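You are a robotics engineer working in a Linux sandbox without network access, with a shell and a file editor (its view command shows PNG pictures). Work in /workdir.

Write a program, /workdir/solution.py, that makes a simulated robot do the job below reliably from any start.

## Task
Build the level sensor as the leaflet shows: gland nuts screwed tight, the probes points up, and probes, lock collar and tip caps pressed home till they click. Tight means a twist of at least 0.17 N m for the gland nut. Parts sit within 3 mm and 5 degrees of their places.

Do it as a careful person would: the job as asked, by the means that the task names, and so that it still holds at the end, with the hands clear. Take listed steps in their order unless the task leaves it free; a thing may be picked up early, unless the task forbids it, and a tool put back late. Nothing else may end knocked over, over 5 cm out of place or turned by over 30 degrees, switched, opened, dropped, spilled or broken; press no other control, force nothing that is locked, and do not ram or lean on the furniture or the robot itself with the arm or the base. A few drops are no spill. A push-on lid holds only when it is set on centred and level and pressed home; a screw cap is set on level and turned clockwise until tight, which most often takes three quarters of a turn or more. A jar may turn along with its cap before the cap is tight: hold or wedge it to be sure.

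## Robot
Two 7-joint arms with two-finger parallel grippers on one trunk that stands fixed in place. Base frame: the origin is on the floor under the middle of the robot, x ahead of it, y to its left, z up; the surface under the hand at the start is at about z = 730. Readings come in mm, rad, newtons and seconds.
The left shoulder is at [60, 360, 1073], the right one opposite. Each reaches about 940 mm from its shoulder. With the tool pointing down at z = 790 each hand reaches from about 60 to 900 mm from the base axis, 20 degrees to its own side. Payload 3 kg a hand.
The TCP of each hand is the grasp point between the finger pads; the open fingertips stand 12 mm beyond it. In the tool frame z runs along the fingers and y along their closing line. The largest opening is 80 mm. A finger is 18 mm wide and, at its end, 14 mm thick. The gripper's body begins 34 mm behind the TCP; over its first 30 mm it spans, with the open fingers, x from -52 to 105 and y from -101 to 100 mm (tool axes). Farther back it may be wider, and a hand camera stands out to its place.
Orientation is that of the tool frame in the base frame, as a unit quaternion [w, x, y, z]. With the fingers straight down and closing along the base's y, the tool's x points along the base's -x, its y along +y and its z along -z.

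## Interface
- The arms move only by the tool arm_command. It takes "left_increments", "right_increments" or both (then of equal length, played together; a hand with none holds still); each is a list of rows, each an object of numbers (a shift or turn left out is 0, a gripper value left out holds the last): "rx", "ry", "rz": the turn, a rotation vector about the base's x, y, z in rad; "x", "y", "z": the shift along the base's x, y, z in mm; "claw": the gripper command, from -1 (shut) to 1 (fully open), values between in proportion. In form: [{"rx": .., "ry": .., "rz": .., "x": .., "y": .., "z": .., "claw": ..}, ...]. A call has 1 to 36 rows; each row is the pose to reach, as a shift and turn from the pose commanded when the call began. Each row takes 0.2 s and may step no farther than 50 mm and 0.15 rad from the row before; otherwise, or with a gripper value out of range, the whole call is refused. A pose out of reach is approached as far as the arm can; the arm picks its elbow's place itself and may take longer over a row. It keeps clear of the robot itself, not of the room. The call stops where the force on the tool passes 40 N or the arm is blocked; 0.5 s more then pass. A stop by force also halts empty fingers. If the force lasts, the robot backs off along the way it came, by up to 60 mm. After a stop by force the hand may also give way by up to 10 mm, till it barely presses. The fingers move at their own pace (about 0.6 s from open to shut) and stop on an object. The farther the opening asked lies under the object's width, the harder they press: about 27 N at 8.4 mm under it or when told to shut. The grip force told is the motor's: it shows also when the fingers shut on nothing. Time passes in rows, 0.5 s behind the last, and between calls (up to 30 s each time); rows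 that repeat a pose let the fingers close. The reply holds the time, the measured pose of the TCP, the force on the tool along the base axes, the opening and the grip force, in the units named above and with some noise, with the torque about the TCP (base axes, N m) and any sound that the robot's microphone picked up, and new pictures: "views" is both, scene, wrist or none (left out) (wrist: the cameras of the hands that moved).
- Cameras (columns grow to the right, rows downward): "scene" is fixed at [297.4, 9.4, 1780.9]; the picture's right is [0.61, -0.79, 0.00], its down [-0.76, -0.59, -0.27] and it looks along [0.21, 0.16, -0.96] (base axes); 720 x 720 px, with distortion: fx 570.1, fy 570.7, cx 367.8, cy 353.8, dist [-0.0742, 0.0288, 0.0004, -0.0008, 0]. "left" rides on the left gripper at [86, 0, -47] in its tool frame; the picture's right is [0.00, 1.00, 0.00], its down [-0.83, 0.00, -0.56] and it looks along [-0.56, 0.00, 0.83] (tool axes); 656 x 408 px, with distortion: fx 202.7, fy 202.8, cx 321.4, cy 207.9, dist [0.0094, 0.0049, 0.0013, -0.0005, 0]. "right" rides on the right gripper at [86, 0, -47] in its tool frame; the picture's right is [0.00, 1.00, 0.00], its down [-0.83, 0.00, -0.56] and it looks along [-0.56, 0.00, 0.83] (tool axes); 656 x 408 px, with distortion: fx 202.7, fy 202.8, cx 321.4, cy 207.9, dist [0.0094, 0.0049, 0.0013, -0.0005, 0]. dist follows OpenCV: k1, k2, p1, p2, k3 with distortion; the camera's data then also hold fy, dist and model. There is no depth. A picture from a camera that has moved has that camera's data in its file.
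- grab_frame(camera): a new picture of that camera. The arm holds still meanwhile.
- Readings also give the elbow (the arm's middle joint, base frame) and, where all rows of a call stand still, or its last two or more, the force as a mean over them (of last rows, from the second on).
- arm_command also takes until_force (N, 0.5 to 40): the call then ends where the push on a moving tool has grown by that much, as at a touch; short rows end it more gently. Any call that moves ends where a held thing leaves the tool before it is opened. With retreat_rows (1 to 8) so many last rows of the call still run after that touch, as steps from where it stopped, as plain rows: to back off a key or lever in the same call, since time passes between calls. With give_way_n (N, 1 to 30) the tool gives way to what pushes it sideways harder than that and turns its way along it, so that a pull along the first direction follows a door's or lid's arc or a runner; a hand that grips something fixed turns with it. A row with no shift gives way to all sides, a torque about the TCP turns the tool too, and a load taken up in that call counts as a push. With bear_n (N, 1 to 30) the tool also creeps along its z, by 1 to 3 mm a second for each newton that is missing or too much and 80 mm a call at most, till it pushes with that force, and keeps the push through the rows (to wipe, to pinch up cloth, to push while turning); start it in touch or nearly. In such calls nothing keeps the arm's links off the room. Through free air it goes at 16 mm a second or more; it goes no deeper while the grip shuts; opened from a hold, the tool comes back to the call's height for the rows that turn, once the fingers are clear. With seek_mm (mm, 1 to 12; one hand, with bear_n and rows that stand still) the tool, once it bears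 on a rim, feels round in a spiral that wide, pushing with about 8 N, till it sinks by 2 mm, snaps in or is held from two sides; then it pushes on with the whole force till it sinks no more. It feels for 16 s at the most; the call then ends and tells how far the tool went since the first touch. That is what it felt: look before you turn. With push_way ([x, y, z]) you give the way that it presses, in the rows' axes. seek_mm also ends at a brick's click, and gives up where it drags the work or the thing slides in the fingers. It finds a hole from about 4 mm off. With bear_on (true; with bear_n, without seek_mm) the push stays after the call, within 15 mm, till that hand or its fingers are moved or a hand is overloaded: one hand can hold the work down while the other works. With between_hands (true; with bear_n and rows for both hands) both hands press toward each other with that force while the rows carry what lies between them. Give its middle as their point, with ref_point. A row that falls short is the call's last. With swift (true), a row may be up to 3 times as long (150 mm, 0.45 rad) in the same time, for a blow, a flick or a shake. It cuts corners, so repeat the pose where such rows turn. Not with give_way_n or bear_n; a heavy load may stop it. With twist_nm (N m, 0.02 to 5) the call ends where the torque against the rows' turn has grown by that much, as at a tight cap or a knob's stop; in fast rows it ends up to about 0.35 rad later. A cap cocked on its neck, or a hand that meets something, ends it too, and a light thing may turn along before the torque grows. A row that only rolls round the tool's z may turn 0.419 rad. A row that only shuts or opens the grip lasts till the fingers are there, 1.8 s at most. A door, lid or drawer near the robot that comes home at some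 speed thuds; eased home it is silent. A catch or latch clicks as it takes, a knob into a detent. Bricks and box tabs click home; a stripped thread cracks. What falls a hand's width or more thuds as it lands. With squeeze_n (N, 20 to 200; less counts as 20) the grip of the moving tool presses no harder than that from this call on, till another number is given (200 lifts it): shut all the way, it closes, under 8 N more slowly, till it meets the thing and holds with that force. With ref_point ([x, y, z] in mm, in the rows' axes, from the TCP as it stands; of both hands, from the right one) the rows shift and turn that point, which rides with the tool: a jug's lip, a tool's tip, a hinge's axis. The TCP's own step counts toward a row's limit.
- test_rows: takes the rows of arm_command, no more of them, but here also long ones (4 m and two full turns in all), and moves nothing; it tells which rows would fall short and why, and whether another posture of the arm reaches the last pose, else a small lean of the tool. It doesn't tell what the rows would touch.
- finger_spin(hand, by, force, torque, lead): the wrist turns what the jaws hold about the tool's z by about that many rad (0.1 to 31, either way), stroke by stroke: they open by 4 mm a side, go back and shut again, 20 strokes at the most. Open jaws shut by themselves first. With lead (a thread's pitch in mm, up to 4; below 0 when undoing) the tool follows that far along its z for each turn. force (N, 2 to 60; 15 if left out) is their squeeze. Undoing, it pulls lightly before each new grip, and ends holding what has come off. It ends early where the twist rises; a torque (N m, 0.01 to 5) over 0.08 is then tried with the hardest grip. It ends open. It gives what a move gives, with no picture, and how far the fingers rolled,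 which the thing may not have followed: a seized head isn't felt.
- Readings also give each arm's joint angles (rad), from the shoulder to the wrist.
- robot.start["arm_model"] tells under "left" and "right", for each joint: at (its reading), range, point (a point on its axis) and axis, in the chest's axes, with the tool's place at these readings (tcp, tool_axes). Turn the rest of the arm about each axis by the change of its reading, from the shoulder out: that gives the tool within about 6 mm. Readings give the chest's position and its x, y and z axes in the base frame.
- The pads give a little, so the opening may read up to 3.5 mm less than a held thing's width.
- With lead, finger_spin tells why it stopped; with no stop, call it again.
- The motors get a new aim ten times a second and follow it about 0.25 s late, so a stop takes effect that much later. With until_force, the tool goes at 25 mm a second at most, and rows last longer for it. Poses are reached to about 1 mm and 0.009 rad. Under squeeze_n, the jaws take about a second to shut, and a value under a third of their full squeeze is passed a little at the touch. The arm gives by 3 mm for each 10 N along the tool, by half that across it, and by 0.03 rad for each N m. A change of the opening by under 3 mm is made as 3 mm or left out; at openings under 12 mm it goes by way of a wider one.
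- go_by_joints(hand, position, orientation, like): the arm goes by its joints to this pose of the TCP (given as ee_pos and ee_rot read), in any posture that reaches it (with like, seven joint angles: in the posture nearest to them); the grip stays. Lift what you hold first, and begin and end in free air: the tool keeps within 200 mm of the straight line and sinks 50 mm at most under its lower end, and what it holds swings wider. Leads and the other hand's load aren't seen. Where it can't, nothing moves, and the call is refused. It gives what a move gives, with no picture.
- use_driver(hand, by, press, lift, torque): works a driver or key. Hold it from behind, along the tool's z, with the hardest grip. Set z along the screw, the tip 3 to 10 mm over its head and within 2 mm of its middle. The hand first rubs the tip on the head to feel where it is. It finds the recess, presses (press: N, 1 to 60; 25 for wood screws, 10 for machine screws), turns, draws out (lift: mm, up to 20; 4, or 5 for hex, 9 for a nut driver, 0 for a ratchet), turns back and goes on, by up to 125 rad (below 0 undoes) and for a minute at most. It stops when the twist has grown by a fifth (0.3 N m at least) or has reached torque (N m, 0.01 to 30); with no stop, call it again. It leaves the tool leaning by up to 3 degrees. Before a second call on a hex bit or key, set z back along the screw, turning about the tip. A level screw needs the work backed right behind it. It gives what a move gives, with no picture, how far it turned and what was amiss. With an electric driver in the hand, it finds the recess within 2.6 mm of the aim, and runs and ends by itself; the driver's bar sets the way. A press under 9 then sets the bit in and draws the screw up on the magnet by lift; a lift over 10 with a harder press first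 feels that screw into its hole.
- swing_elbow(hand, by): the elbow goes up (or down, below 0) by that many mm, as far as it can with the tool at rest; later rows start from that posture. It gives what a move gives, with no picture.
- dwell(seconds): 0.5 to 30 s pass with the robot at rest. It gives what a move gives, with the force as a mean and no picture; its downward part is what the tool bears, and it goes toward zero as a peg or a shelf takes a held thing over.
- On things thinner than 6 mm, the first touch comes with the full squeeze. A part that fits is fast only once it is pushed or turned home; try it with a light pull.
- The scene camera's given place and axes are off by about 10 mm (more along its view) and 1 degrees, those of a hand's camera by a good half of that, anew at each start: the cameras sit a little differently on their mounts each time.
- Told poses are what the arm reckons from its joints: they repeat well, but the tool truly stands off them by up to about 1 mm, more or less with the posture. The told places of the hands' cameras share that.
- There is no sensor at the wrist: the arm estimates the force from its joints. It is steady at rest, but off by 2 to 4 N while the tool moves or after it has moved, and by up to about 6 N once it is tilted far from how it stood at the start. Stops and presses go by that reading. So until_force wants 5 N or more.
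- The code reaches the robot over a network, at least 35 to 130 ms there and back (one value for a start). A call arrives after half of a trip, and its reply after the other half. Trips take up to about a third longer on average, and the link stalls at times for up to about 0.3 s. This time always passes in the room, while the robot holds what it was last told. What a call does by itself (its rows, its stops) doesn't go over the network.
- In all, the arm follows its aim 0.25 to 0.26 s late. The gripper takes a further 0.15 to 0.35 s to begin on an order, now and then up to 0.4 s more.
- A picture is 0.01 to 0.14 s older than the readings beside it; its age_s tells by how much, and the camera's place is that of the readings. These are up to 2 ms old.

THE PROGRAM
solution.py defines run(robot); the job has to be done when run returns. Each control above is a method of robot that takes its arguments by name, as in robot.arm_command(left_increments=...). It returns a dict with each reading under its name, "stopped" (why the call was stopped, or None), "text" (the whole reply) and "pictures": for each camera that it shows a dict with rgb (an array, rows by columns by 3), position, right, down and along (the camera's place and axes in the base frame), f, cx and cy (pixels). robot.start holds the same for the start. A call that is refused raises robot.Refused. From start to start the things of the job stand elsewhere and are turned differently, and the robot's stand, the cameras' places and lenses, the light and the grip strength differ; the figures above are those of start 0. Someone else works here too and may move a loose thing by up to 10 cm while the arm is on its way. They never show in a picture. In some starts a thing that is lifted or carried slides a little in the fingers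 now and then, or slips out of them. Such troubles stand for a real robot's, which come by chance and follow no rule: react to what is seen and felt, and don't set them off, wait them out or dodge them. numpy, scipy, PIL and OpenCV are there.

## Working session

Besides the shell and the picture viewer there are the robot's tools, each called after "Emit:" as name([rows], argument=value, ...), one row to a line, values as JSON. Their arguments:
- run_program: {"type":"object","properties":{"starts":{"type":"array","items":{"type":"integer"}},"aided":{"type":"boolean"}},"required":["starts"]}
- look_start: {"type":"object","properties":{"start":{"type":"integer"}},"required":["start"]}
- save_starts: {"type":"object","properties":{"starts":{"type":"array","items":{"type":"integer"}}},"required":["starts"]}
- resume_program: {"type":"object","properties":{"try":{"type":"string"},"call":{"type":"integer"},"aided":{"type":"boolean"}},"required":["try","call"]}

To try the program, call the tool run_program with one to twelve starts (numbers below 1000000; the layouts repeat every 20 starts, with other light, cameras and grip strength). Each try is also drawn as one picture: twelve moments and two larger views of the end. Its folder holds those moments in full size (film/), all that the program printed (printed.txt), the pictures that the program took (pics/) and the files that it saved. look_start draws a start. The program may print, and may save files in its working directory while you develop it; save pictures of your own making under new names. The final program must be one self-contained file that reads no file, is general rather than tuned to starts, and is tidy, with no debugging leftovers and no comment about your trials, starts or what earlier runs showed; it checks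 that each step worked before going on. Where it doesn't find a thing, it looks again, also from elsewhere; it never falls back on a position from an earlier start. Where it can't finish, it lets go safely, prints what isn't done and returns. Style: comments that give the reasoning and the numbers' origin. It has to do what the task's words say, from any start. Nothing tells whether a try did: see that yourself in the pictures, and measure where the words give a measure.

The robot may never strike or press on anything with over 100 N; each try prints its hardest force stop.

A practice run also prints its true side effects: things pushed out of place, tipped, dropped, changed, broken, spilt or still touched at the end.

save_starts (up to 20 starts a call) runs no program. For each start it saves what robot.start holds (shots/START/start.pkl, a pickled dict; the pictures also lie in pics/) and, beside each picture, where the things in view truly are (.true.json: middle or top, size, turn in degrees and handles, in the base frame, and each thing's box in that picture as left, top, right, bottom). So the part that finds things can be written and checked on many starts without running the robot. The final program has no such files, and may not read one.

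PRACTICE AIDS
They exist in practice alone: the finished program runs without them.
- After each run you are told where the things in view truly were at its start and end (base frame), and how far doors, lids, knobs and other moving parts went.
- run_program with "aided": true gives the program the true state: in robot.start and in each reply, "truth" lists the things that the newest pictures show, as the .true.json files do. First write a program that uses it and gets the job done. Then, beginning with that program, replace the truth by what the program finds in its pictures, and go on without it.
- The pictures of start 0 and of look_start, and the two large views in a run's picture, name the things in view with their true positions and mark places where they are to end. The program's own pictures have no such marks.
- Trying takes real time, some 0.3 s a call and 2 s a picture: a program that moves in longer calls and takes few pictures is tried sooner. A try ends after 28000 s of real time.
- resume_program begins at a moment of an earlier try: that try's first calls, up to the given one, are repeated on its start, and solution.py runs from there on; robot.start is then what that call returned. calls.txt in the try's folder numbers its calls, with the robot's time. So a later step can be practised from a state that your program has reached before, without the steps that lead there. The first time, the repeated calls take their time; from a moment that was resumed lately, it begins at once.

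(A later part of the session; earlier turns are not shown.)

```bash
cd /workdir && cat src/00_head.py src/10_geometry.py src/20_sight.py
```

```text
"""Builds the level sensor as its leaflet shows.

The hand cameras are calibrated on the two boards, and every part is found by its
colour and measured by fitting its shape to the edges in several pictures. The head
is stood where both arms reach it, and each part is brought by the hand that has the
best way to it. Each step goes round the same loop - look, pick, measure in the
fingers, feel the way in, fasten - till pictures, clicks and twist show the part home.
A part that has slipped or has been moved is searched for and taken as it lies.
"""
import itertools
import re
from collections import namedtuple
from contextlib import suppress
from functools import lru_cache

import cv2
import numpy as np
from scipy.ndimage import map_coordinates
from scipy.spatial.transform import Rotation

# ---------------------------------------------------------------------------
# Geometry. Lengths are in mm and angles in degrees; a pose is a 4 x 4 matrix.
# ---------------------------------------------------------------------------

UP = np.array([0., 0., 1.])
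FINGERS_DOWN = np.diag([-1., 1., -1., 1.])


def pose_of(place, rotation=np.eye(3)):
    pose = np.eye(4)
    pose[:3, :3], pose[:3, 3] = rotation, place
    return pose


def frame(place=(0, 0, 0), yaw=0., tilt=0., roll=0.):
    """The pose whose z axis leans by `tilt` toward the bearing `yaw`, and whose y axis rises by `roll`."""
    (cy, ct, cr), (sy, st, sr) = np.cos(np.radians([yaw, tilt, roll])), np.sin(np.radians([yaw, tilt, roll]))
    return pose_of(place, [[cy * ct - sy * sr * st, -sy * cr, cy * st + sy * sr * ct],
                           [sy * ct + cy * sr * st, cy * cr, sy * st - cy * sr * ct], [-cr * st, sr, cr * ct]])


def nudge(step):
    """The pose of a shift (mm) and a rotation vector (degrees)."""
    return pose_of(step[:3], cv2.Rodrigues(np.radians(step[3:6]))[0])


def inverse(pose):
    return pose_of(-pose[:3, 3] @ pose[:3, :3], pose[:3, :3].T)


def carry(pose, points):
    return np.asarray(points, float) @ pose[:3, :3].T + pose[:3, 3]


def unit(vectors):
    return vectors / (np.linalg.norm(vectors, axis=-1, keepdims=True) + 1e-9)


def bearing(vector):
    return np.degrees(np.arctan2(vector[1], vector[0]))


def heading(yaw):
    return frame(yaw=yaw)[:3, 0]


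def tilt_of(pose):
    return np.degrees(np.arccos(np.clip(pose[2, 2], -1, 1)))


def wrap(angle, period=360):
    return (angle + period / 2) % period - period / 2


def apart(a, b):
    """The distance of two places as seen from above."""
    return np.hypot(a[0] - b[0], a[1] - b[1])


def spread(low, high, step):
    return np.linspace(low, high, int(np.ceil(abs(high - low) / step)) + 1)


def block(xs, ys, zs, step=1e9):
    """Points on the edges and faces of a box, at most `step` apart."""
    grid = np.stack(np.meshgrid(*[spread(*ends, step) for ends in (xs, ys, zs)]), -1).reshape(-1, 3)
    return grid[((grid == grid.min(0)) | (grid == grid.max(0))).any(1)]


def slab(length, width, zs, at=(0, 0), step=1e9):
    return block((-length / 2, length / 2), (-width / 2, width / 2), zs, step) + (*at, 0)


def lathe(profile, at=(0, 0), sides=20):
    """Points on a body of revolution with this profile of (radius, height)."""
    angles = np.arange(sides) * 2 * np.pi / sides
    return np.vstack([np.c_[at[0] + r * np.cos(angles), at[1] + r * np.sin(angles), np.full(sides, z)]
                      for r, z in profile])


def rod(radius, zs, at=(0, 0), sides=12):
    return lathe([(radius, z) for z in zs], at, sides)


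class Stance(namedtuple('Stance', 'place yaw lean roll', defaults=(0., 0.))):
    """A pose of the TCP. The camera looks along `yaw`, a positive `lean` raises it, and `roll` is the
    slope of the closing line. Unlike a matrix, the yaw keeps count of whole turns, as the wrist has to."""

    @staticmethod
    def of(tool):
        return Stance(tool[:3, 3], bearing(tool[:3, 1]) - 90,
                      *np.degrees([np.arctan2(tool[2, 0], -tool[2, 2]), np.arcsin(np.clip(tool[2, 1], -1, 1))]))

    @property
    def pose(self):
        return frame(*self) @ FINGERS_DOWN

    def shifted(self, step):
        return self._replace(place=self.place + step)

    def raised(self, by):
        return self.shifted(UP * by)


def path_through(stances, shift, turn):
    """The way through these stances in even steps of at most `shift` and `turn`, without its start."""
    table = np.array([[*stance.place, *stance[1:]] for stance in stances])
    shifts, turns = np.linalg.norm(np.diff(table, axis=0).reshape(-1, 2, 3), axis=2).T
    ends = np.cumsum([0, *np.maximum(shifts / shift, turns / turn) + 1e-9])
    steps = np.array([np.interp(spread(0, ends[-1], 1)[1:], ends, column) for column in table.T]).T
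    return [Stance(step[:3], *step[3:]) for step in steps]


# ---------------------------------------------------------------------------
# Seeing. Colours say roughly where a thing is; its outlines say exactly.
# ---------------------------------------------------------------------------

TABLE_RGB = np.array([100., 118., 98.])   # every camera is balanced to show the table so


def ramp(value, none, full):
    return np.clip((value - none) / (full - none), 0, 1)


def hue_near(view, red, blue, red_reach, blue_reach):
    off = np.hypot((view.red - red) / red_reach, (view.blue - blue) / blue_reach)
    return ramp(off, 1.4, 0.6)


def glint(view):
    """Thin light lines: a probe that has fallen mirrors the ceiling. Table and wood are alike in this mix."""
    pale = cv2.GaussianBlur(view.rgb[..., ::2].min(2), (0, 0), 0.6)
    return ramp(cv2.morphologyEx(pale, cv2.MORPH_TOPHAT, cv2.getStructuringElement(cv2.MORPH_ELLIPSE, (11, 11))), 6, 30)


def black(view):
    """Dark and colourless. Wood in the hand's shadow comes close to that, but is no darker than what is round it."""
    shade = view.light / cv2.morphologyEx(view.light, cv2.MORPH_CLOSE, np.ones((21, 21)))
    not_table = np.maximum(ramp(view.red, -0.12, -0.03), ramp(view.light, 0.3, 0.18))
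    not_wood = np.maximum(ramp(view.blue, -0.4, -0.28), ramp(shade, 0.75, 0.55))
    dull = ramp(view.red, 0.55, 0.35) * ramp(view.blue, -0.8, -0.55)
    return ramp(view.light, 0.68, 0.45) * dull * not_table * not_wood


# How much each pixel looks like a material, from 0 to 1. red and blue are
# log(R/G) and log(B/G), which shade hardly changes; light is G over the table's G.
LOOKS = {
    'table': lambda v: hue_near(v, -0.17, -0.18, 0.11, 0.11) * ramp(v.light, 0.35, 0.55),
    'wood': lambda v: hue_near(v, 0.21, -0.43, 0.14, 0.17) * ramp(v.light, 0.5, 0.7),
    'white': lambda v: hue_near(v, 0.02, -0.07, 0.14, 0.15) * ramp(v.light, 0.9, 1.2),
    'steel': lambda v: hue_near(v, 0.02, -0.1, 0.11, 0.17) * ramp(v.light, 0.3, 0.5),
    'glint': glint,
    'blue': lambda v: ramp(v.blue - v.red, 0.15, 0.4),
    'rust': lambda v: hue_near(v, 0.8, -0.37, 0.3, 0.3),
    'brass': lambda v: (np.maximum(ramp(v.blue, -0.5, -0.65), ramp(v.blue, -0.2, -0.3) * ramp(v.light, 1.6, 1.8))
                        * ramp(v.red, -0.28, -0.15) * ramp(v.red + 0.35 * v.blue, 0.22, 0.12)),
    'orange': lambda v: ramp(v.red + 0.35 * v.blue, 0.09, 0.18) * ramp(v.blue, -0.5, -0.62),
    'yellow': lambda v: ramp(v.blue, -0.8, -1.4) * ramp(abs(v.red - 0.25), 0.35, 0.2),
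    'red': lambda v: ramp(v.red, 0.6, 1.0) * ramp(v.blue, -0.85, -0.6),
    'green': lambda v: ramp(v.red, -0.25, -0.55) * ramp(v.blue, -0.4, -0.65),
    'black': black,
}

# The mix of R, G and B that is higher inside an outline than around it. A mix is
# linear, so blur doesn't move the edge. None takes any step in colour.
EDGES = {
    'wood': (1, -1, 0), 'blue': (-1, 0, 1), 'black': (-0.4, -0.4, -0.2), 'white': (0, 0, 1),
    'rust': (1, -1, 0), 'orange': (1, -1, 0), 'red': (1, -1, 0), 'green': (-1, 0.7, -0.3),
    'yellow': (0.4, 0.4, -1), 'stud': (1, 0, -1), 'hole': (-0.4, -0.4, -0.2), 'steel': None, 'brass': None,
}


class Lens:
    """What is learnt about one hand's camera and holds for all its pictures."""

    def __init__(self, picture):
        self.matrix = np.array([[picture['f'], 0, picture['cx']], [0, picture['fy'], picture['cy']], [0, 0, 1.]])
        self.size = picture['rgb'].shape[1::-1]
        self.maps = cv2.initUndistortRectifyMap(self.matrix, np.array(picture['dist'], float), None,
                                                self.matrix, self.size, cv2.CV_32FC1)
        self.gain = np.ones(3)
        self.mount = np.zeros(6)   # from the told place of the camera to the true one


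class View:
    """An undistorted picture, with the pose and the opening of the hand that took it."""

    def __init__(self, picture, lens, tool, gap):
        self.lens, self.tool, self.gap = lens, tool, gap
        self.told = pose_of(picture['position'], np.array([picture[k] for k in ('right', 'down', 'along')]).T)
        self.raw = cv2.remap(picture['rgb'].astype(np.float32), *lens.maps, cv2.INTER_CUBIC,
                             borderMode=cv2.BORDER_REPLICATE).clip(0, 255)
        self.balance()

    def balance(self):
        self.rgb = self.raw * self.lens.gain.astype(np.float32)
        r, g, b = cv2.split(cv2.GaussianBlur(self.rgb, (0, 0), 0.6) + 4)   # the 4 calms the grain in the dark
        self.red, self.blue, self.light = np.log(r / g), np.log(b / g), g / (TABLE_RGB[1] + 4)
        self.looks = {}

    def look(self, material):
        if material not in self.looks:
            self.looks[material] = LOOKS[material](self).astype(np.float32)
        return self.looks[material]

    def colours(self, pixels):
        return np.stack([sample(self.rgb[..., i], pixels) for i in range(3)], -1)

    def camera(self, mount=None):
        return self.told @ nudge(self.lens.mount if mount is None else mount)

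    def project(self, points, mount=None):
        seen = carry(inverse(self.camera(mount)), points)
        seen[..., 2] = np.maximum(seen[..., 2], 5)
        return (seen @ self.lens.matrix.T)[..., :2] / seen[..., 2:]

    def paint(self, mask, points, value, rim=0):
        pixels = np.clip(self.project(points), -4000, 4000)
        hull = cv2.convexHull(np.round(pixels * 8).astype(np.int32))
        cv2.fillConvexPoly(mask, hull, value, cv2.LINE_8, 3)
        if rim:
            cv2.polylines(mask, [hull], True, value, 2 * rim, cv2.LINE_8, 3)

    def clear_of(self, pieces=(), fingers=True):
        """The mask of the pixels that show neither the hand nor these convex pieces."""
        mask = np.zeros(self.rgb.shape[:2], np.uint8)
        mask[5:-26, 7:-7] = 1   # the rims are made up by undistorting; the palm shows in the last rows
        for box in finger_boxes(self.gap) if fingers else ():
            self.paint(mask, carry(self.tool, block(*box)), 0, 3)
        for piece in pieces:
            self.paint(mask, piece, 0, 2)
        return mask


def sample(image, pixels):
    return map_coordinates(image, [pixels[..., 1], pixels[..., 0]], order=1, mode='constant')


def likeness(material, points, views, masks, unseen=0.):
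    """How much the points, a grid or a list of rows of them, look like the material in the views that show
    them. A thing that is nearer or farther falls on other points in each view, and so fades."""
    total = count = 0
    for view, mask in zip(views, masks):
        pixels = view.project(points).astype(np.float32)
        shown = cv2.remap(mask, pixels, None, cv2.INTER_NEAREST)
        total = total + shown * cv2.remap(view.look(material), pixels, None, cv2.INTER_LINEAR)
        count = count + shown
    return np.where(count, total / np.maximum(count, 1 + (len(views) > 2)), unseen).astype(np.float32)


Marks = namedtuple('Marks', 'first second share normal edge strong')


def trace(view, mask, pixels, material, reach):
    """Walk round the convex outline of `pixels` and find the picture's edge
    within `reach` pixels of each step."""
    hull = cv2.convexHull(pixels.astype(np.float32), returnPoints=False)[:, 0]
    after = np.roll(hull, -1)
    sides = pixels[after] - pixels[hull]
    lengths = np.linalg.norm(sides, axis=1) + 1e-9
    ends = np.cumsum(lengths)
    count = int(np.clip(ends[-1] / 2, 12, 300))
    walked = (np.arange(count) + 0.5) * ends[-1] / count
    side = np.searchsorted(ends, walked)
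    share = 1 - ((ends[side] - walked) / lengths[side])[:, None]
    spots = pixels[hull[side]] + share * sides[side]
    normals = sides[side][:, ::-1] * (1, -1) / lengths[side][:, None]
    shown = sample(mask, spots) > 0
    side, share, spots, normals = side[shown], share[shown], spots[shown], normals[shown]

    offsets = np.arange(-reach - 1.25, reach + 1.3, 0.5)
    across = spots[:, None] + offsets[:, None] * normals[:, None]
    colours = view.colours(across)
    steps, offsets = colours[:, :-3] - colours[:, 3:], offsets[:-3] + 0.75
    steps = np.linalg.norm(steps, axis=2) if EDGES[material] is None else steps @ EDGES[material]
    likely = steps * np.exp(-0.5 * (offsets / reach) ** 2)
    if material in LOOKS:   # an edge that has the right colour inside it, and there only, comes first
        inside, outside = (sample(view.look(material), spots[:, None] + (offsets + by)[:, None] * normals[:, None])
                           for by in (-1.5, 2))
        likely *= (0.3 + inside) * (1.2 - outside)
    best = np.argmax(likely[:, 1:-1], axis=1) + 1
    before, peak, behind = (steps[np.arange(len(best)), best + i] for i in (-1, 0, 1))
    between = np.clip(0.5 * (before - behind) / np.minimum(before - 2 * peak + behind, -1e-6), -1, 1)
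    edges = spots + (offsets[best] + 0.5 * between)[:, None] * normals
    return Marks(hull[side], after[side], share, normals, edges, peak > 6)   # the grain makes steps of up to 6


def adjust(outlines, doubt, views, masks, reaches=(6, 3, 2, 2)):
    """Find the numbers x for which outlines(x, view), a list of (pixels, material), lie on
    the edges in the views. x is expected within `doubt` of zero. Also returns how
    well the outlines in sight lie on an edge, from 0 to 1."""
    free = np.diag(np.array(doubt, float))[np.nonzero(doubt)]
    scaled = np.zeros(len(free))
    for reach in reaches:
        marks = [[trace(view, mask, pixels, material, reach) for pixels, material in outlines(scaled @ free, view)]
                 for view, mask in zip(views, masks)]
        strong = np.concatenate([mark.strong for row in marks for mark in row])

        def misses(scaled):
            return np.concatenate([
                ((pixels[m.first] * (1 - m.share) + pixels[m.second] * m.share - m.edge) * m.normal).sum(1)
                for view, row in zip(views, marks) for (pixels, _), m in zip(outlines(scaled @ free, view), row)])

        miss = misses(scaled)
        slopes = np.array([(misses(scaled + probe) - miss) / 0.01 for probe in 0.01 * np.eye(len(free))]).T
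        step = np.zeros(len(free))
        for _ in range(6):
            weights = strong / (1 + ((miss + slopes @ step) / (0.25 * reach)) ** 2)   # other things' edges count little
            step = -np.linalg.solve(slopes.T @ (slopes * weights[:, None]) + np.eye(len(free)),
                                    slopes.T @ (weights * miss) + scaled)
        scaled = scaled + step
    on_edge = strong / (1 + misses(scaled) ** 2)
    return scaled @ free, on_edge.sum() / max(len(on_edge), 20)


class Chart:
    """A square grid laid over the table, onto which pictures are thrown."""

    def __init__(self, middle, reach, step):
        self.step = step
        line = np.arange(-reach, reach + step / 2, step)
        self.xy = np.stack(np.meshgrid(middle[0] + line, middle[1] + line, indexing='ij'), -1)

    def of(self, material, height, views, masks, unseen=0.):
        """How much each cell looks like the material if it lies at this height."""
        cells = np.dstack([self.xy, np.broadcast_to(height, self.xy.shape[:2])])
        return likeness(material, cells, views, masks, unseen)

    def cover(self, layer, yaw, length, width, ahead=0.):
        """The mean of the layer under a rectangle that is turned by yaw, for each cell."""
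        half = int((abs(ahead) + np.hypot(length, width) / 2) / self.step) + 1
        along, across = carry(frame(yaw=-yaw), np.dstack([*np.mgrid[-half:half + 1, -half:half + 1] * self.step,
                                                          np.zeros((2 * half + 1,) * 2)])).transpose(2, 0, 1)[:2]
        kernel = (ramp(abs(along - ahead) - length / 2, self.step / 2, -self.step / 2)
                  * ramp(abs(across) - width / 2, self.step / 2, -self.step / 2))
        return cv2.filter2D(layer, -1, (kernel / kernel.sum()).astype(np.float32), borderType=cv2.BORDER_CONSTANT)

    def patch(self, layer, yaw, length, width, rim):
        """How much more the layer holds in a rectangle than in a rim round it, up to 1."""
        share = length * width / ((length + 2 * rim) * (width + 2 * rim))
        inner = self.cover(layer, yaw, length, width)
        return inner - (self.cover(layer, yaw, length + 2 * rim, width + 2 * rim) - share * inner) / (1 - share)

    def peaks(self, score, yaws, spacing, count=1):
        """The best (score, place, yaw) of score(yaw), at least `spacing` apart."""
        scores = np.array([score(yaw) for yaw in yaws])
        best, found = scores.max(0), []
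        for _ in range(count):
            cell = np.unravel_index(np.argmax(best), best.shape)
            found.append((best[cell], self.xy[cell], yaws[np.argmax(scores[:, cell[0], cell[1]])]))
            best = np.where(np.linalg.norm(self.xy - self.xy[cell], axis=2) < spacing, -9, best)
        return found


def finger_boxes(gap):
    """Each finger's end, its slant and its root as (xs, ys, zs) in tool axes."""
    steps = [((0, 14.3), (-6, 12)), ((7, 23), (-14, -6)), ((13, 32), (-34, -14))]
    return [((-9.5, 9.5), sorted(side * (gap / 2 + y) for y in ys), zs) for ys, zs in steps for side in (-1, 1)]
```

```bash
cd /workdir && cat src/30_things.py src/40_scene.py
```

```text
# ---------------------------------------------------------------------------
# The kit. Sizes are measured on the parts. Each shape has its origin in the
# middle of its foot, with x along its length and z up as it is built in.
# ---------------------------------------------------------------------------

TABLE = 730.
PITCH = 46.          # from stud to stud
BOARD_HEIGHT = 9.
SUPPORT_TOP = 21.    # over the table: gasket, plate and spacer wait on two ribs each
LEAFLET_LEAN = 29.


class Shape:
    """Convex solids, each (points, material), of which the first is the body. Solids of no
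    material are only obstacles. Holes are rings of points in the top or the foot. `hold`
    is the height at which the middle of the pads takes the thing from above."""

    def __init__(self, name, solids, holes=(), hold=0., reversible=False):
        self.name, self.solids, self.holes, self.hold, self.reversible = name, solids, holes, hold, reversible
        body, self.material = solids[0]
        self.length, self.width, self.height = np.ptp(body, axis=0)
        self.round = abs(self.length - self.width) < 1
        self.size = max(self.length, self.height)
        self.small = self.size < 30
        self.waist = body[body[:, 0] > self.length / 2 - 0.1, 2].max()   # up to here it has its full width
        self.skin = slab(self.length, self.width, (0, self.height), step=6)
        self.bulk = [points for points, _ in solids]


def turned(name, material, profile, holes, hold, reversible=False):
    return Shape(name, [(lathe(profile), material)], [lathe([hole]) for hole in holes], hold, reversible)


def bar(name, material, length, width, height, bore, hold):
    return Shape(name, [(slab(length, width, (0, height)), material)],
                 [lathe([(bore, height)], (k * PITCH, 0)) for k in (-1, 0, 1)], hold)


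def board(name, fittings):
    return Shape(name, [(slab(260, 250, (0, BOARD_HEIGHT)), 'wood')] + fittings)


def ribs(x, y, length):
    return [(slab(length, 9, (BOARD_HEIGHT, SUPPORT_TOP), (x, y + side * 23)), None) for side in (-1, 1)]


def pins(radius, height, places, material='black'):
    return [(rod(radius, (BOARD_HEIGHT, BOARD_HEIGHT + height), at), material) for at in places]


HEAD = Shape('sensor head', [(slab(155.5, 75.3, (0.5, 43.5)), 'blue'), (slab(20, 20, (12, 32), (87, 0)), None)]
             + [(rod(6, (44, 63.5), (k * PITCH, 0), 20), 'stud') for k in (-1, 0, 1)], hold=34)
GASKET = bar('gasket', 'rust', 136, 40, 4, bore=6.6, hold=5)
PLATE = bar('mounting plate', 'steel', 184, 50, 5, bore=6.6, hold=5)
SPACER = bar('spacer bar', 'white', 116, 22, 9, bore=2.6, hold=7)
NUT = turned('gland nut', 'brass', [(11.8, 0), (11.8, 14), (10.7, 18)], [(2.9, 18), (6.2, 0)], hold=14)
PROBE = turned('probe', 'steel', [(2, 0), (2, 191.5), (0.45, 199)], [], hold=176)
SLEEVES = {colour: turned(colour + ' sleeve', colour, [(5.8, 0), (5.8, 122)], [(2.5, 122), (2.5, 0)], 114, True)
           for colour in ('yellow', 'red', 'green')}
COLLAR = turned('lock collar', 'orange', [(7.8, 0), (7.8, 10)], [(2.3, 10), (2.3, 0)], 10, True)
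CAP = turned('tip cap', 'black', [(5.8, 0), (5.8, 19.5), (3.8, 22)], [], hold=15)

# What the two boards hold in fixed slots, as (shape, x, y, height over the table).
ROD_SLOTS = [(GASKET, -62, 0, SUPPORT_TOP), (PLATE, 10, 0, SUPPORT_TOP)] + [(PROBE, 85, y, 13) for y in (-15, 35, 85)]
SLEEVE_SLOTS = [(SPACER, 20, 40, SUPPORT_TOP)] + [
    (SLEEVES[colour], 90, y, BOARD_HEIGHT) for colour, y in (('green', 20), ('yellow', -35), ('red', -90))]
ROD_BOARD = board('board of the probes', ribs(-62, 0, 50) + ribs(10, 0, 60)
                  + [(slab(25, 129.3, (BOARD_HEIGHT, 43.2), (85.2, 35)), 'black')])
SLEEVE_BOARD = board('board of the sleeves', ribs(20, 40, 32) + pins(5, 6.5, [(-72, y) for y in (90, 40, -10)])
                     + pins(1.7, 8.5, [(-72, -59), (-72, -99), (-25, -99), (20, -58)], None)
                     + pins(2, 50, [slot[1:3] for slot in SLEEVE_SLOTS[1:]], None))
SLOTS = {ROD_BOARD: ROD_SLOTS, SLEEVE_BOARD: SLEEVE_SLOTS}

# An A3 sheet that leans back; as an obstacle it is a flight of steps.
LEAFLET = Shape('leaflet', [(carry(frame(tilt=LEAFLET_LEAN), slab(0.1, 420, (0, 301))), 'white')])
LEAFLET.bulk = [block((z * np.tan(np.radians(LEAFLET_LEAN)) - 3, 200), (-214, 214), (0, z + 4))
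                for z in range(0, 263, 4)]


class Seat(namedtuple('Seat', 'shape stud foot mouth fastening')):
    """Where a part goes. The studs count -1, 0, 1 toward the cable gland.
    Over the table, the part's foot first meets the work at `mouth` and ends at `foot`."""

    def __str__(self):
        which = ('on the outer stud', 'in the middle', 'at the cable gland')[self.stud + 1]
        return f'{self.shape.name} {which}' if self.shape.round else self.shape.name


# The leaflet's steps. The heights add up from the head's top at 44, its studs' at 64
# and the probes' points at 234.5.
STUDS = (1, 0, -1)
SEATS = ([Seat(GASKET, 0, 44, 64, 'lay'), Seat(PLATE, 0, 48, 64, 'lay')]
         + [Seat(NUT, stud, 53, 64, 'screw') for stud in STUDS]
         + [Seat(PROBE, stud, 35.5, 71, 'click') for stud in STUDS]
         + [Seat(SLEEVES[colour], stud, 71, 234.5, 'lay')
            for colour, stud in (('yellow', -1), ('red', 0), ('green', 1))]
         + [Seat(SPACER, 0, 193, 234.5, 'lay'), Seat(COLLAR, 0, 203, 234.5, 'click')]
         + [Seat(CAP, stud, 219.5, 234.5, 'click') for stud in STUDS])


class Part:
    """A thing and where it is believed to be."""

    def __init__(self, shape, pose):
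        self.shape, self.pose = shape, pose
        self.failed = []      # the hands with which a go at it has failed
        self.detours = 0      # how often it has been put down on its way
        self.sought = False   # whether it has been looked for since it went astray

    @property
    def foot(self):
        return self.pose[:3, 3]

    @property
    def axis(self):
        return self.pose[:3, 2]

    @property
    def middle(self):
        return carry(self.pose, (0, 0, self.shape.height / 2))

    @property
    def stands_tall(self):
        return self.shape.round and not self.shape.small and abs(self.axis[2]) > 0.95

    @property
    def solids(self):
        return [carry(self.pose, points) for points, _ in self.shape.solids]

    def contains(self, point, margin=0.):
        sides = np.array([self.shape.length, self.shape.width, self.shape.height])
        return (np.abs((point - self.middle) @ self.pose[:3, :3]) < sides / 2 + margin).all()

    def end_for_end(self):
        return Part(self.shape, self.pose @ frame((0, 0, self.shape.height), tilt=180))

    def outlines_from(self, view):
        """The (points, material) that have an outline in this view. A hole seen at a slant has none."""
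        eye = carry(inverse(self.pose), view.camera()[:3, 3])
        facing = [hole for hole in self.shape.holes
                  if (eye - hole[0])[2] * np.sign(hole[0, 2] - 1) > 0.4 * np.linalg.norm(eye - hole[0])]
        solids = [solid for solid in self.shape.solids if solid[1]]
        if self.shape in (PLATE, SPACER):   # their sides are as dull as the table; only the face that looks up is light
            (body, material), axis = solids[0], np.argmax(abs(self.pose[2, :3]))
            heights = body[:, axis] * self.pose[2, axis]
            solids = [(body[heights > heights.mean()], material)]
        return solids + [(hole, 'hole') for hole in facing]


def resting(shape, place, ground, yaw, tilt=0.):
    """A part with its middle over `place` and its lowest point on the ground."""
    lift = abs(np.cos(np.radians(tilt))) * shape.height / 2 + np.sin(np.radians(tilt)) * shape.width / 2
    return Part(shape, frame((*place[:2], ground + lift), yaw, tilt) @ frame((0, 0, -shape.height / 2)))


# ---------------------------------------------------------------------------
# The scene: all that is known to be on the table.
# ---------------------------------------------------------------------------

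Fit = namedtuple('Fit', 'part score')

SEEN = 0.4   # fits to the real parts score 0.5 to 0.8, fits to anything else under 0.35


class Scene:
    def __init__(self):
        self.boards, self.parts = [], []
        self.astray = []   # parts that were dropped, or weren't seen where they had been
        self.table = np.array([[-2e3, -2e3], [2e3, 2e3]])   # its near right and far left corner

    def lose(self, part):
        self.parts.remove(part)
        self.astray.append(part)
        part.sought = False

    def regain(self, part, pose):
        self.astray = [other for other in self.astray if other is not part]
        self.parts = [other for other in self.parts if other is not part] + [part]
        part.pose = pose

    def move_board(self, plank, pose):
        """Put a board in another place, along with what stands on it."""
        change = pose @ inverse(plank.pose)
        for part in self.parts + self.astray:
            if (np.abs(carry(inverse(plank.pose), part.middle)[:2]) < (130, 125)).all():
                part.pose = change @ part.pose
        plank.pose = pose

    def within_room(self, points):
        """Walls stand behind and left of the table, and a rack right of its far half."""
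        (near, right), far_left = self.table
        in_rack = (points[:, 0] > near + 380) & (points[:, 1] < right)
        return not ((points[:, :2] > far_left - 10).any() or in_rack.any())

    def ground(self, without=()):
        """The relief of all that is broad enough for a part to rest on."""
        broad = [thing for thing in self.boards + self.parts
                 if not thing.shape.round and thing.shape is not LEAFLET and thing not in without]
        return Relief([thing.solids[0] for thing in broad], 0.5)

    def on_table(self, points):
        return ((points[..., :2] > self.table[0] + 8) & (points[..., :2] < self.table[1])).all(-1)

    def solids(self, without=()):
        """The convex pieces that block the view. The thin pins don't, and parts may stand on them."""
        return ([solid for each in self.boards for solid in each.solids[1:] if np.ptp(solid[:, 0]) > 5]
                + [solid for part in self.parts if part not in without for solid in part.solids])

    def relief(self, margin, without=()):
        unseen = [part for part in self.astray if part.stands_tall]   # they may well be there all the same
        return Relief([carry(thing.pose, points) for thing in self.boards + self.parts + unseen
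                       if thing not in without for points in thing.shape.bulk], margin)

    def masks(self, part, views, without=()):
        """For each view, the pixels where nothing is in front of the part."""
        solids, masks = self.solids(without), []
        for view in views:
            eye = view.camera()[:3, 3]
            masks.append(view.clear_of([solid for solid in solids if hides(solid, part, eye)]))
        return masks

    def fit(self, part, views, doubt, masks=None, pivot=None, reaches=(6, 3, 2, 2)):
        """Move a copy of the part onto its edges in the views. `doubt` is how far it may
        shift along and turn about the axes of `pivot`; those of the base if left out."""
        masks = masks or self.masks(part, views, [part])
        pivot = frame(part.middle) if pivot is None else pivot
        local = inverse(pivot) @ part.pose
        drawn = {view: part.outlines_from(view) for view in views}

        def outlines(x, view):
            pose = pivot @ nudge(x) @ local
            return [(view.project(carry(pose, points)), material) for points, material in drawn[view]]

        x, on_edges = adjust(outlines, doubt, views, masks, reaches)
        moved = Part(part.shape, pivot @ nudge(x) @ local)
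        return Fit(moved, on_edges * np.sqrt((streak if part.shape is PROBE else contrast)(moved, views, masks)))

    def slots(self, plank):
        """The parts as they stand on a board before anything has been taken from it."""
        return [Part(shape, plank.pose @ frame(place, 90)) for shape, *place in SLOTS[plank.shape]]

    def discover(self, shape, middle, reach, views, count):
        """Up to `count` things of this shape that the scene doesn't hold yet."""
        spots = self.spots(shape, middle, reach, views, 2 * count + 1)
        spots += [[part] for plank in self.boards for part in self.slots(plank)
                  if part.shape is shape and apart(part.middle, middle) < reach]
        found, ground = [], self.ground()
        for part, score in sorted((self.best(guesses, views) for guesses in spots), key=lambda fit: -fit.score):
            known = any(other.contains(part.middle, 5 * (other.shape is shape))
                        for other in self.parts + found if other.shape is not LEAFLET)
            possible = self.on_table(part.middle) and part.middle[2] > ground.at(part.middle) - 2
            if score > SEEN and possible and not known:
                found.append(part)
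        return found[:count]

    def spots(self, shape, middle, reach, views, count, without=()):
        """Where the colour of this shape gathers, as lists of the poses that it may have there."""
        alike = [part.solids[0] for part in self.parts if part not in without and part.shape in (shape, LEAFLET)]
        if shape is CAP:
            alike += [solid for plank in self.boards for solid, (_, material) in zip(plank.solids, plank.shape.solids)
                      if material == 'black']
        masks, ground = [view.clear_of(alike) for view in views], self.ground(without)
        if not shape.small and shape is not HEAD:
            return [[part] for part in self.hunt(shape, middle, reach, views, masks, count, without)]

        if shape is HEAD:   # slanting views smear it out; where all of them agree, it is
            chart = Chart(middle, reach, 4)
            layer = np.mean([chart.of('blue', TABLE + z, views, masks) for z in (4, 22, 40)], 0) ** 2
            found = chart.peaks(lambda yaw: chart.cover(layer, yaw, HEAD.length, HEAD.width),
                                range(0, 180, 5), 15, count)
            return [[resting(HEAD, place, TABLE, yaw)] for score, place, yaw in found if score > 0.12]

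        chart = Chart(middle, reach, 2)
        layer = chart.of(shape.material, ground.at(chart.xy) + shape.width / 2, views, masks)
        found = chart.peaks(lambda yaw: chart.patch(layer, yaw, 0.9 * shape.size, 0.9 * shape.width, 6),
                            range(0, 180, 15), 15, count)
        return [[resting(shape, place, ground.at(place), *attitude)
                 for attitude in [(0, 0), (0, 180), *itertools.product(yaw + np.arange(0, 360, 45), (45, 90))]]
                for score, place, yaw in found if score > 0.12]

    def hunt(self, shape, middle, reach, views, masks, count, without):
        """A long thing may lean any way. Lay it through pairs of points that have its colour, and
        let the best of these trials climb to where the colour is on its body and not round it."""
        material, chance = 'glint' if shape is PROBE else shape.material, np.random.default_rng(0)
        rim = np.array([shape.size / 2 + 6, shape.width / 2 + 4, 0])
        body = block((0.48 * -shape.size, 0.48 * shape.size), np.array([-0.3, 0.3]) * shape.width, (0, 0), 9)
        halo = block(*np.c_[-rim, rim], 9)
        halo, props = halo[(np.abs(halo[:, :2]) > rim[:2] - 0.1).any(1)], self.relief(3, without)
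        ground = self.ground(without)

        def colour(points):
            possible = (points[..., 2] > ground.at(points) - 2) & self.on_table(points)
            return np.where(possible, likeness(material, points, views, masks), -0.3)

        def merit(places, turns):
            on, around = (places[:, None] + np.einsum('nij,mj->nmi', turns.as_matrix(), each) for each in (body, halo))
            afloat = (on[..., 2] - props.at(on)).min(1) - shape.width / 2
            return colour(on).mean(1) - likeness(material, around, views, masks).mean(1) - ramp(afloat, 2, 60)

        points = chance.uniform((-reach, -reach, 0), (reach, reach, 1), (1000, 1000, 3)) + (*middle[:2], 0)
        points[..., 2] = ground.at(points) + 0.5 * shape.size * points[..., 2] ** 2   # most of a thing lies low
        points = points.reshape(-1, 3)[np.argsort(-colour(points).ravel())[:1200]]
        first, second = points[chance.integers(len(points), size=(2, 20000))]
        x, y, z = (second - first).T
        turns = Rotation.from_euler('ZYX', np.c_[np.arctan2(y, x), -np.arctan2(z, np.hypot(x, y)),
                                                 chance.uniform(-1.6, 1.6, len(x))])
        places = (first + second) / 2
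        order = np.argsort(-merit(places, turns))
        order = order[np.sort(np.unique(np.round(places[order] / 25), axis=0, return_index=True)[1])[:30]]
        places, turns = places[order], turns[order]
        for scale in np.geomspace(1, 0.15, 12):
            steps = scale * chance.normal(0, (25, 1 + shape.width / 8, 4, 0.5, 0.06, 0.06), (len(order), 60, 6))
            steps *= chance.random(steps.shape) < 0.5
            steps[:, 0], parents = 0, np.repeat(np.arange(len(order)), 60)
            shifts, twists = np.split(steps.reshape(-1, 6), 2, axis=1)
            places = places[parents] + turns[parents].apply(shifts)
            turns = turns[parents] * Rotation.from_rotvec(twists)
            merits = merit(places, turns)
            order = merits.reshape(-1, 60).argmax(1) + 60 * np.arange(len(order))
            places, turns, merits = places[order], turns[order], merits[order]

        found = []
        for index in np.argsort(-merits):
            pose = pose_of(places[index], turns[int(index)].as_matrix())
            pose = pose @ frame(tilt=90) if shape.round else pose @ frame(roll=180 * (pose[2, 2] < 0))
            part = Part(shape, pose @ frame((0, 0, -shape.height / 2)))
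            if merits[index] > 0.15 and all(np.linalg.norm(part.middle - other.middle) > 25 for other in found):
                found.append(part)
        return found[:count]

    def best(self, guesses, views, without=()):
        """The best fit that comes of these guesses at one thing."""
        shape = guesses[0].shape
        masks = self.masks(guesses[0], views, without)
        tipping = 20 if shape.small else 6
        doubt = (4, 4, 4, tipping, tipping, 20)
        if shape is PROBE and guesses[0].stands_tall:   # holder and head keep it upright; lines near it mislead
            guesses = [Part(shape, frame(guess.middle + (x, y, -shape.height / 2)))
                       for guess in guesses for x, y in itertools.product((0, -2.5, 2.5), repeat=2)]
            doubt = (2, 2, 0, 0, 0, 0)
        fits = [self.fit(guess, views, doubt, masks, reaches=(7, 4, 3) if shape.width < 30 else (12, 8, 5, 3))
                for guess in guesses]
        fits = [self.fit(fit.part, views, doubt, masks, reaches=(4, 3, 2, 2))
                for fit in sorted(fits, key=lambda fit: -fit.score)[:3]]
        best = max(fits, key=lambda fit: fit.score)
        if best.part.stands_tall:
            return best

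        # Most things stand or lie level; the pictures have to show it clearly if one doesn't.
        fits = [best]
        if shape.round:
            fits.append(self.fit(best.part.end_for_end(), views, doubt, masks, reaches=(3, 2, 2)))
        ranked, ground = [(fit.score, fit) for fit in fits], self.ground(without)
        props = ground if shape.small else self.relief(0.5, without)
        for part in [fit.part for fit in fits] + (guesses if len(guesses) == 1 else []):
            tilt = 90 * round(tilt_of(part.pose) / 90) if shape.round else 0
            under = props.at(part.middle + (0 if shape.small else 0.6) * (carry(part.pose, shape.skin) - part.middle))
            level = resting(shape, part.middle, under[under < part.middle[2] + 4].max(initial=TABLE),
                            bearing(part.axis if shape.round else part.pose[:, 0]), tilt)
            fit = self.fit(level, views, (3, 3, 0.7, 0, 0, 10), masks, reaches=(4, 3, 2, 2))
            if abs(fit.part.middle[2] - level.middle[2]) < 2.5:
                fit.part.pose[2, 3] = level.pose[2, 3]
            ranked.append((fit.score + ({0: 0.06, 90: 0.04, 180: 0}[tilt] if shape.round else 0.1), fit))
        thinnest = min(shape.width, shape.height)
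        sunk = [fit for _, fit in ranked if fit.part.middle[2] - thinnest / 2 < ground.at(fit.part.middle) - 2]
        return max(ranked, key=lambda pair: pair[0] - any(pair[1] is fit for fit in sunk))[1]


def hides(solid, part, eye):
    """Whether the solid is in front of the part: it is on the eye's side of the plane that parts them best."""
    own = part.solids[0]
    ring = np.array([heading(yaw) for yaw in range(0, 360, 15)])
    normals = np.vstack([UP, -UP, ring, (ring if part.shape.round else ring[:, ::-1]) @ part.pose[:3, :3].T])
    near, far = (solid @ normals.T).min(0), (own @ normals.T).max(0)
    best = np.argmax(near - far)
    if near[best] - far[best] < -2.5:   # one is threaded through the other
        return np.ptp(solid[:, :2], axis=0).max() > np.ptp(own[:, :2], axis=0).max() and part.shape is not PROBE
    return eye @ normals[best] > far[best]


def contrast(part, views, masks):
    """How much more the part's colour shows on its body than just around it, from 0 to 1."""
    inside, around = [], []
    for view, mask in zip(views, masks):
        zones = np.zeros_like(mask)
        view.paint(zones, part.solids[0], 1, rim=3)
        view.paint(zones, part.solids[0], 2)
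        inside.append(view.look(part.shape.material)[zones * mask == 2])
        around.append(view.look(part.shape.material)[zones * mask == 1])
    inside, around = np.concatenate(inside), np.concatenate(around)
    return max(inside.mean() - around.mean(), 0) if len(inside) and len(around) else 0


def streak(part, views, masks):
    """A probe mirrors its surroundings and has no colour of its own. This tells how
    much of it differs in the same way from what is on its left and on its right."""
    axis = carry(part.pose, np.outer(spread(0, part.shape.height - 8, 3), UP))
    differences = []
    for view, mask in zip(views, masks):
        pixels = view.project(axis)
        aside = unit(np.cross(axis - view.camera()[:3, 3], part.axis))
        aside = view.project(axis + aside * part.shape.width / 2) - pixels
        aside *= 1 + 2 / np.maximum(np.linalg.norm(aside, axis=1), 0.1)[:, None]   # two pixels beyond its edge
        on, left, right = (view.colours(pixels + side * aside) for side in (0, -1, 1))
        differences.append(((on - left) * (on - right)).sum(1)[sample(mask, pixels) > 0])
    differences = np.concatenate(differences)
    return ramp(differences, 20, 150).sum() / max(len(differences), 15)


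def by_its_ends(probe, views, masks):
    """Shift a fallen probe lengthwise, and turn it end for end if need be, till the width that the views show
    along it falls off as it should: at once at the foot, over 7.5 mm at the point. The score is about 1."""
    along, shifts = np.arange(-50, 250, 0.5), np.arange(-40, 40.1, 0.5)
    axis, merits = carry(probe.pose, np.outer(along, UP)), np.zeros((2, len(shifts)))
    for view, mask in zip(views, masks):
        eye = view.camera()[:3, 3]
        aside = unit(np.cross(axis - eye, probe.axis))
        pixels = view.project(axis[:, None] + spread(-6, 6, 0.25)[:, None] * aside[:, None])
        pale = view.colours(pixels)[..., ::2].min(2)
        width = ramp(pale - np.maximum(pale[:, :4].mean(1), pale[:, -4:].mean(1))[:, None], 12, 60).sum(1) / 4
        for turned_round, (end, inward) in itertools.product((0, 1), ((0, 1), (PROBE.height, -1))):
            depth = inward * (along - end - shifts[:, None])
            window = (sample(mask, pixels).min(1) > 0) & (np.abs(depth - 5) < 11)
            model = window * np.interp(depth, (-0.5, 0.5, 7.5), (0, 1 if (end > 0) == turned_round else 0.3, 1))
            explained, flat = ((each @ width) ** 2 / ((each ** 2).sum(1) + 1e-9) for each in (model, 1. * window))
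            sharpness = min(120 / np.linalg.norm(carry(probe.pose, UP * end) - eye), 1) ** 2
            merits[turned_round] += sharpness * (explained - flat) / (window @ width ** 2 + 15)
    turned_round, index = np.unravel_index(np.argmax(merits), merits.shape)
    moved = Part(PROBE, probe.pose @ frame(UP * shifts[index]))
    return Fit(moved.end_for_end() if turned_round else moved, merits.max())


class Relief:
    """The height of the things over each mm of the table, widened by a margin. A hand that
    is above it can also come and go straight up."""

    CORNER, SIZE = np.array([0, -700]), np.array([1200, 1800])

    def __init__(self, solids, margin):
        self.top = np.full(self.SIZE, TABLE, np.float32)
        for solid in sorted(solids, key=lambda solid: solid[:, 2].max()):
            hull = cv2.convexHull(np.round((solid[:, :2] - self.CORNER)[:, ::-1] * 8).astype(np.int32))
            cv2.fillConvexPoly(self.top, hull, solid[:, 2].max(), cv2.LINE_8, 3)
            cv2.polylines(self.top, [hull], True, solid[:, 2].max(), round(2 * margin), cv2.LINE_8, 3)

    def at(self, points):
        cells = np.clip(np.round(points[..., :2] - self.CORNER).astype(int), 0, self.SIZE - 1)
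        return self.top[cells[..., 0], cells[..., 1]]

    def depth_of(self, points):
        return np.max(self.at(points) - points[:, 2])


# Palm, plug, camera and wrist in tool axes, as points so close that no probe slips between them.
HAND_BOXES = (((-32, 32), (-103, 103), (-160, -34)), ((-53, -25), (-21, 21), (-110, -44)),
              ((25, 106), (-24, 24), (-110, -34)), ((-60, 60), (-60, 60), (-270, -160)))
HAND_BODY, HAND_CORNERS = (np.vstack([block(*box, step) for box in HAND_BOXES]) for step in (6, 300))
FOREARM = np.vstack([rod(55, spread(-60, 130, 24), (-back, 0)) for back in (0, 70, 140)])


@lru_cache(maxsize=None)
def finger_points(gap):
    return np.vstack([block(*box, 3) for box in finger_boxes(gap)])


class Clearance:
    """Tells how far a hand has to be raised to be clear of the scene. Its body, which is known less
    well than the fingers, keeps a wider margin, and the arm, which picks its own posture, the widest."""

    def __init__(self, scene, margin, without=(), hand=None):
        self.near, self.wide = (scene.relief(each, without) for each in (margin, margin + min(margin + 1, 6)))
        self.hand, self.widest = hand, hand and scene.relief(min(10 + 8 * margin, 100), without)

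    def lift(self, stance, gaps, load=()):
        pose = stance.pose
        points = np.vstack([finger_points(round(gap)) for gap in gaps] + [np.reshape(load, (-1, 3))])
        return max(self.near.depth_of(carry(pose, points)) + 0.7, self.wide.depth_of(carry(pose, HAND_BODY)) + 3,
                   self.widest.depth_of(self.hand.forearm_points(stance)) + 12 if self.hand else -np.inf)
```

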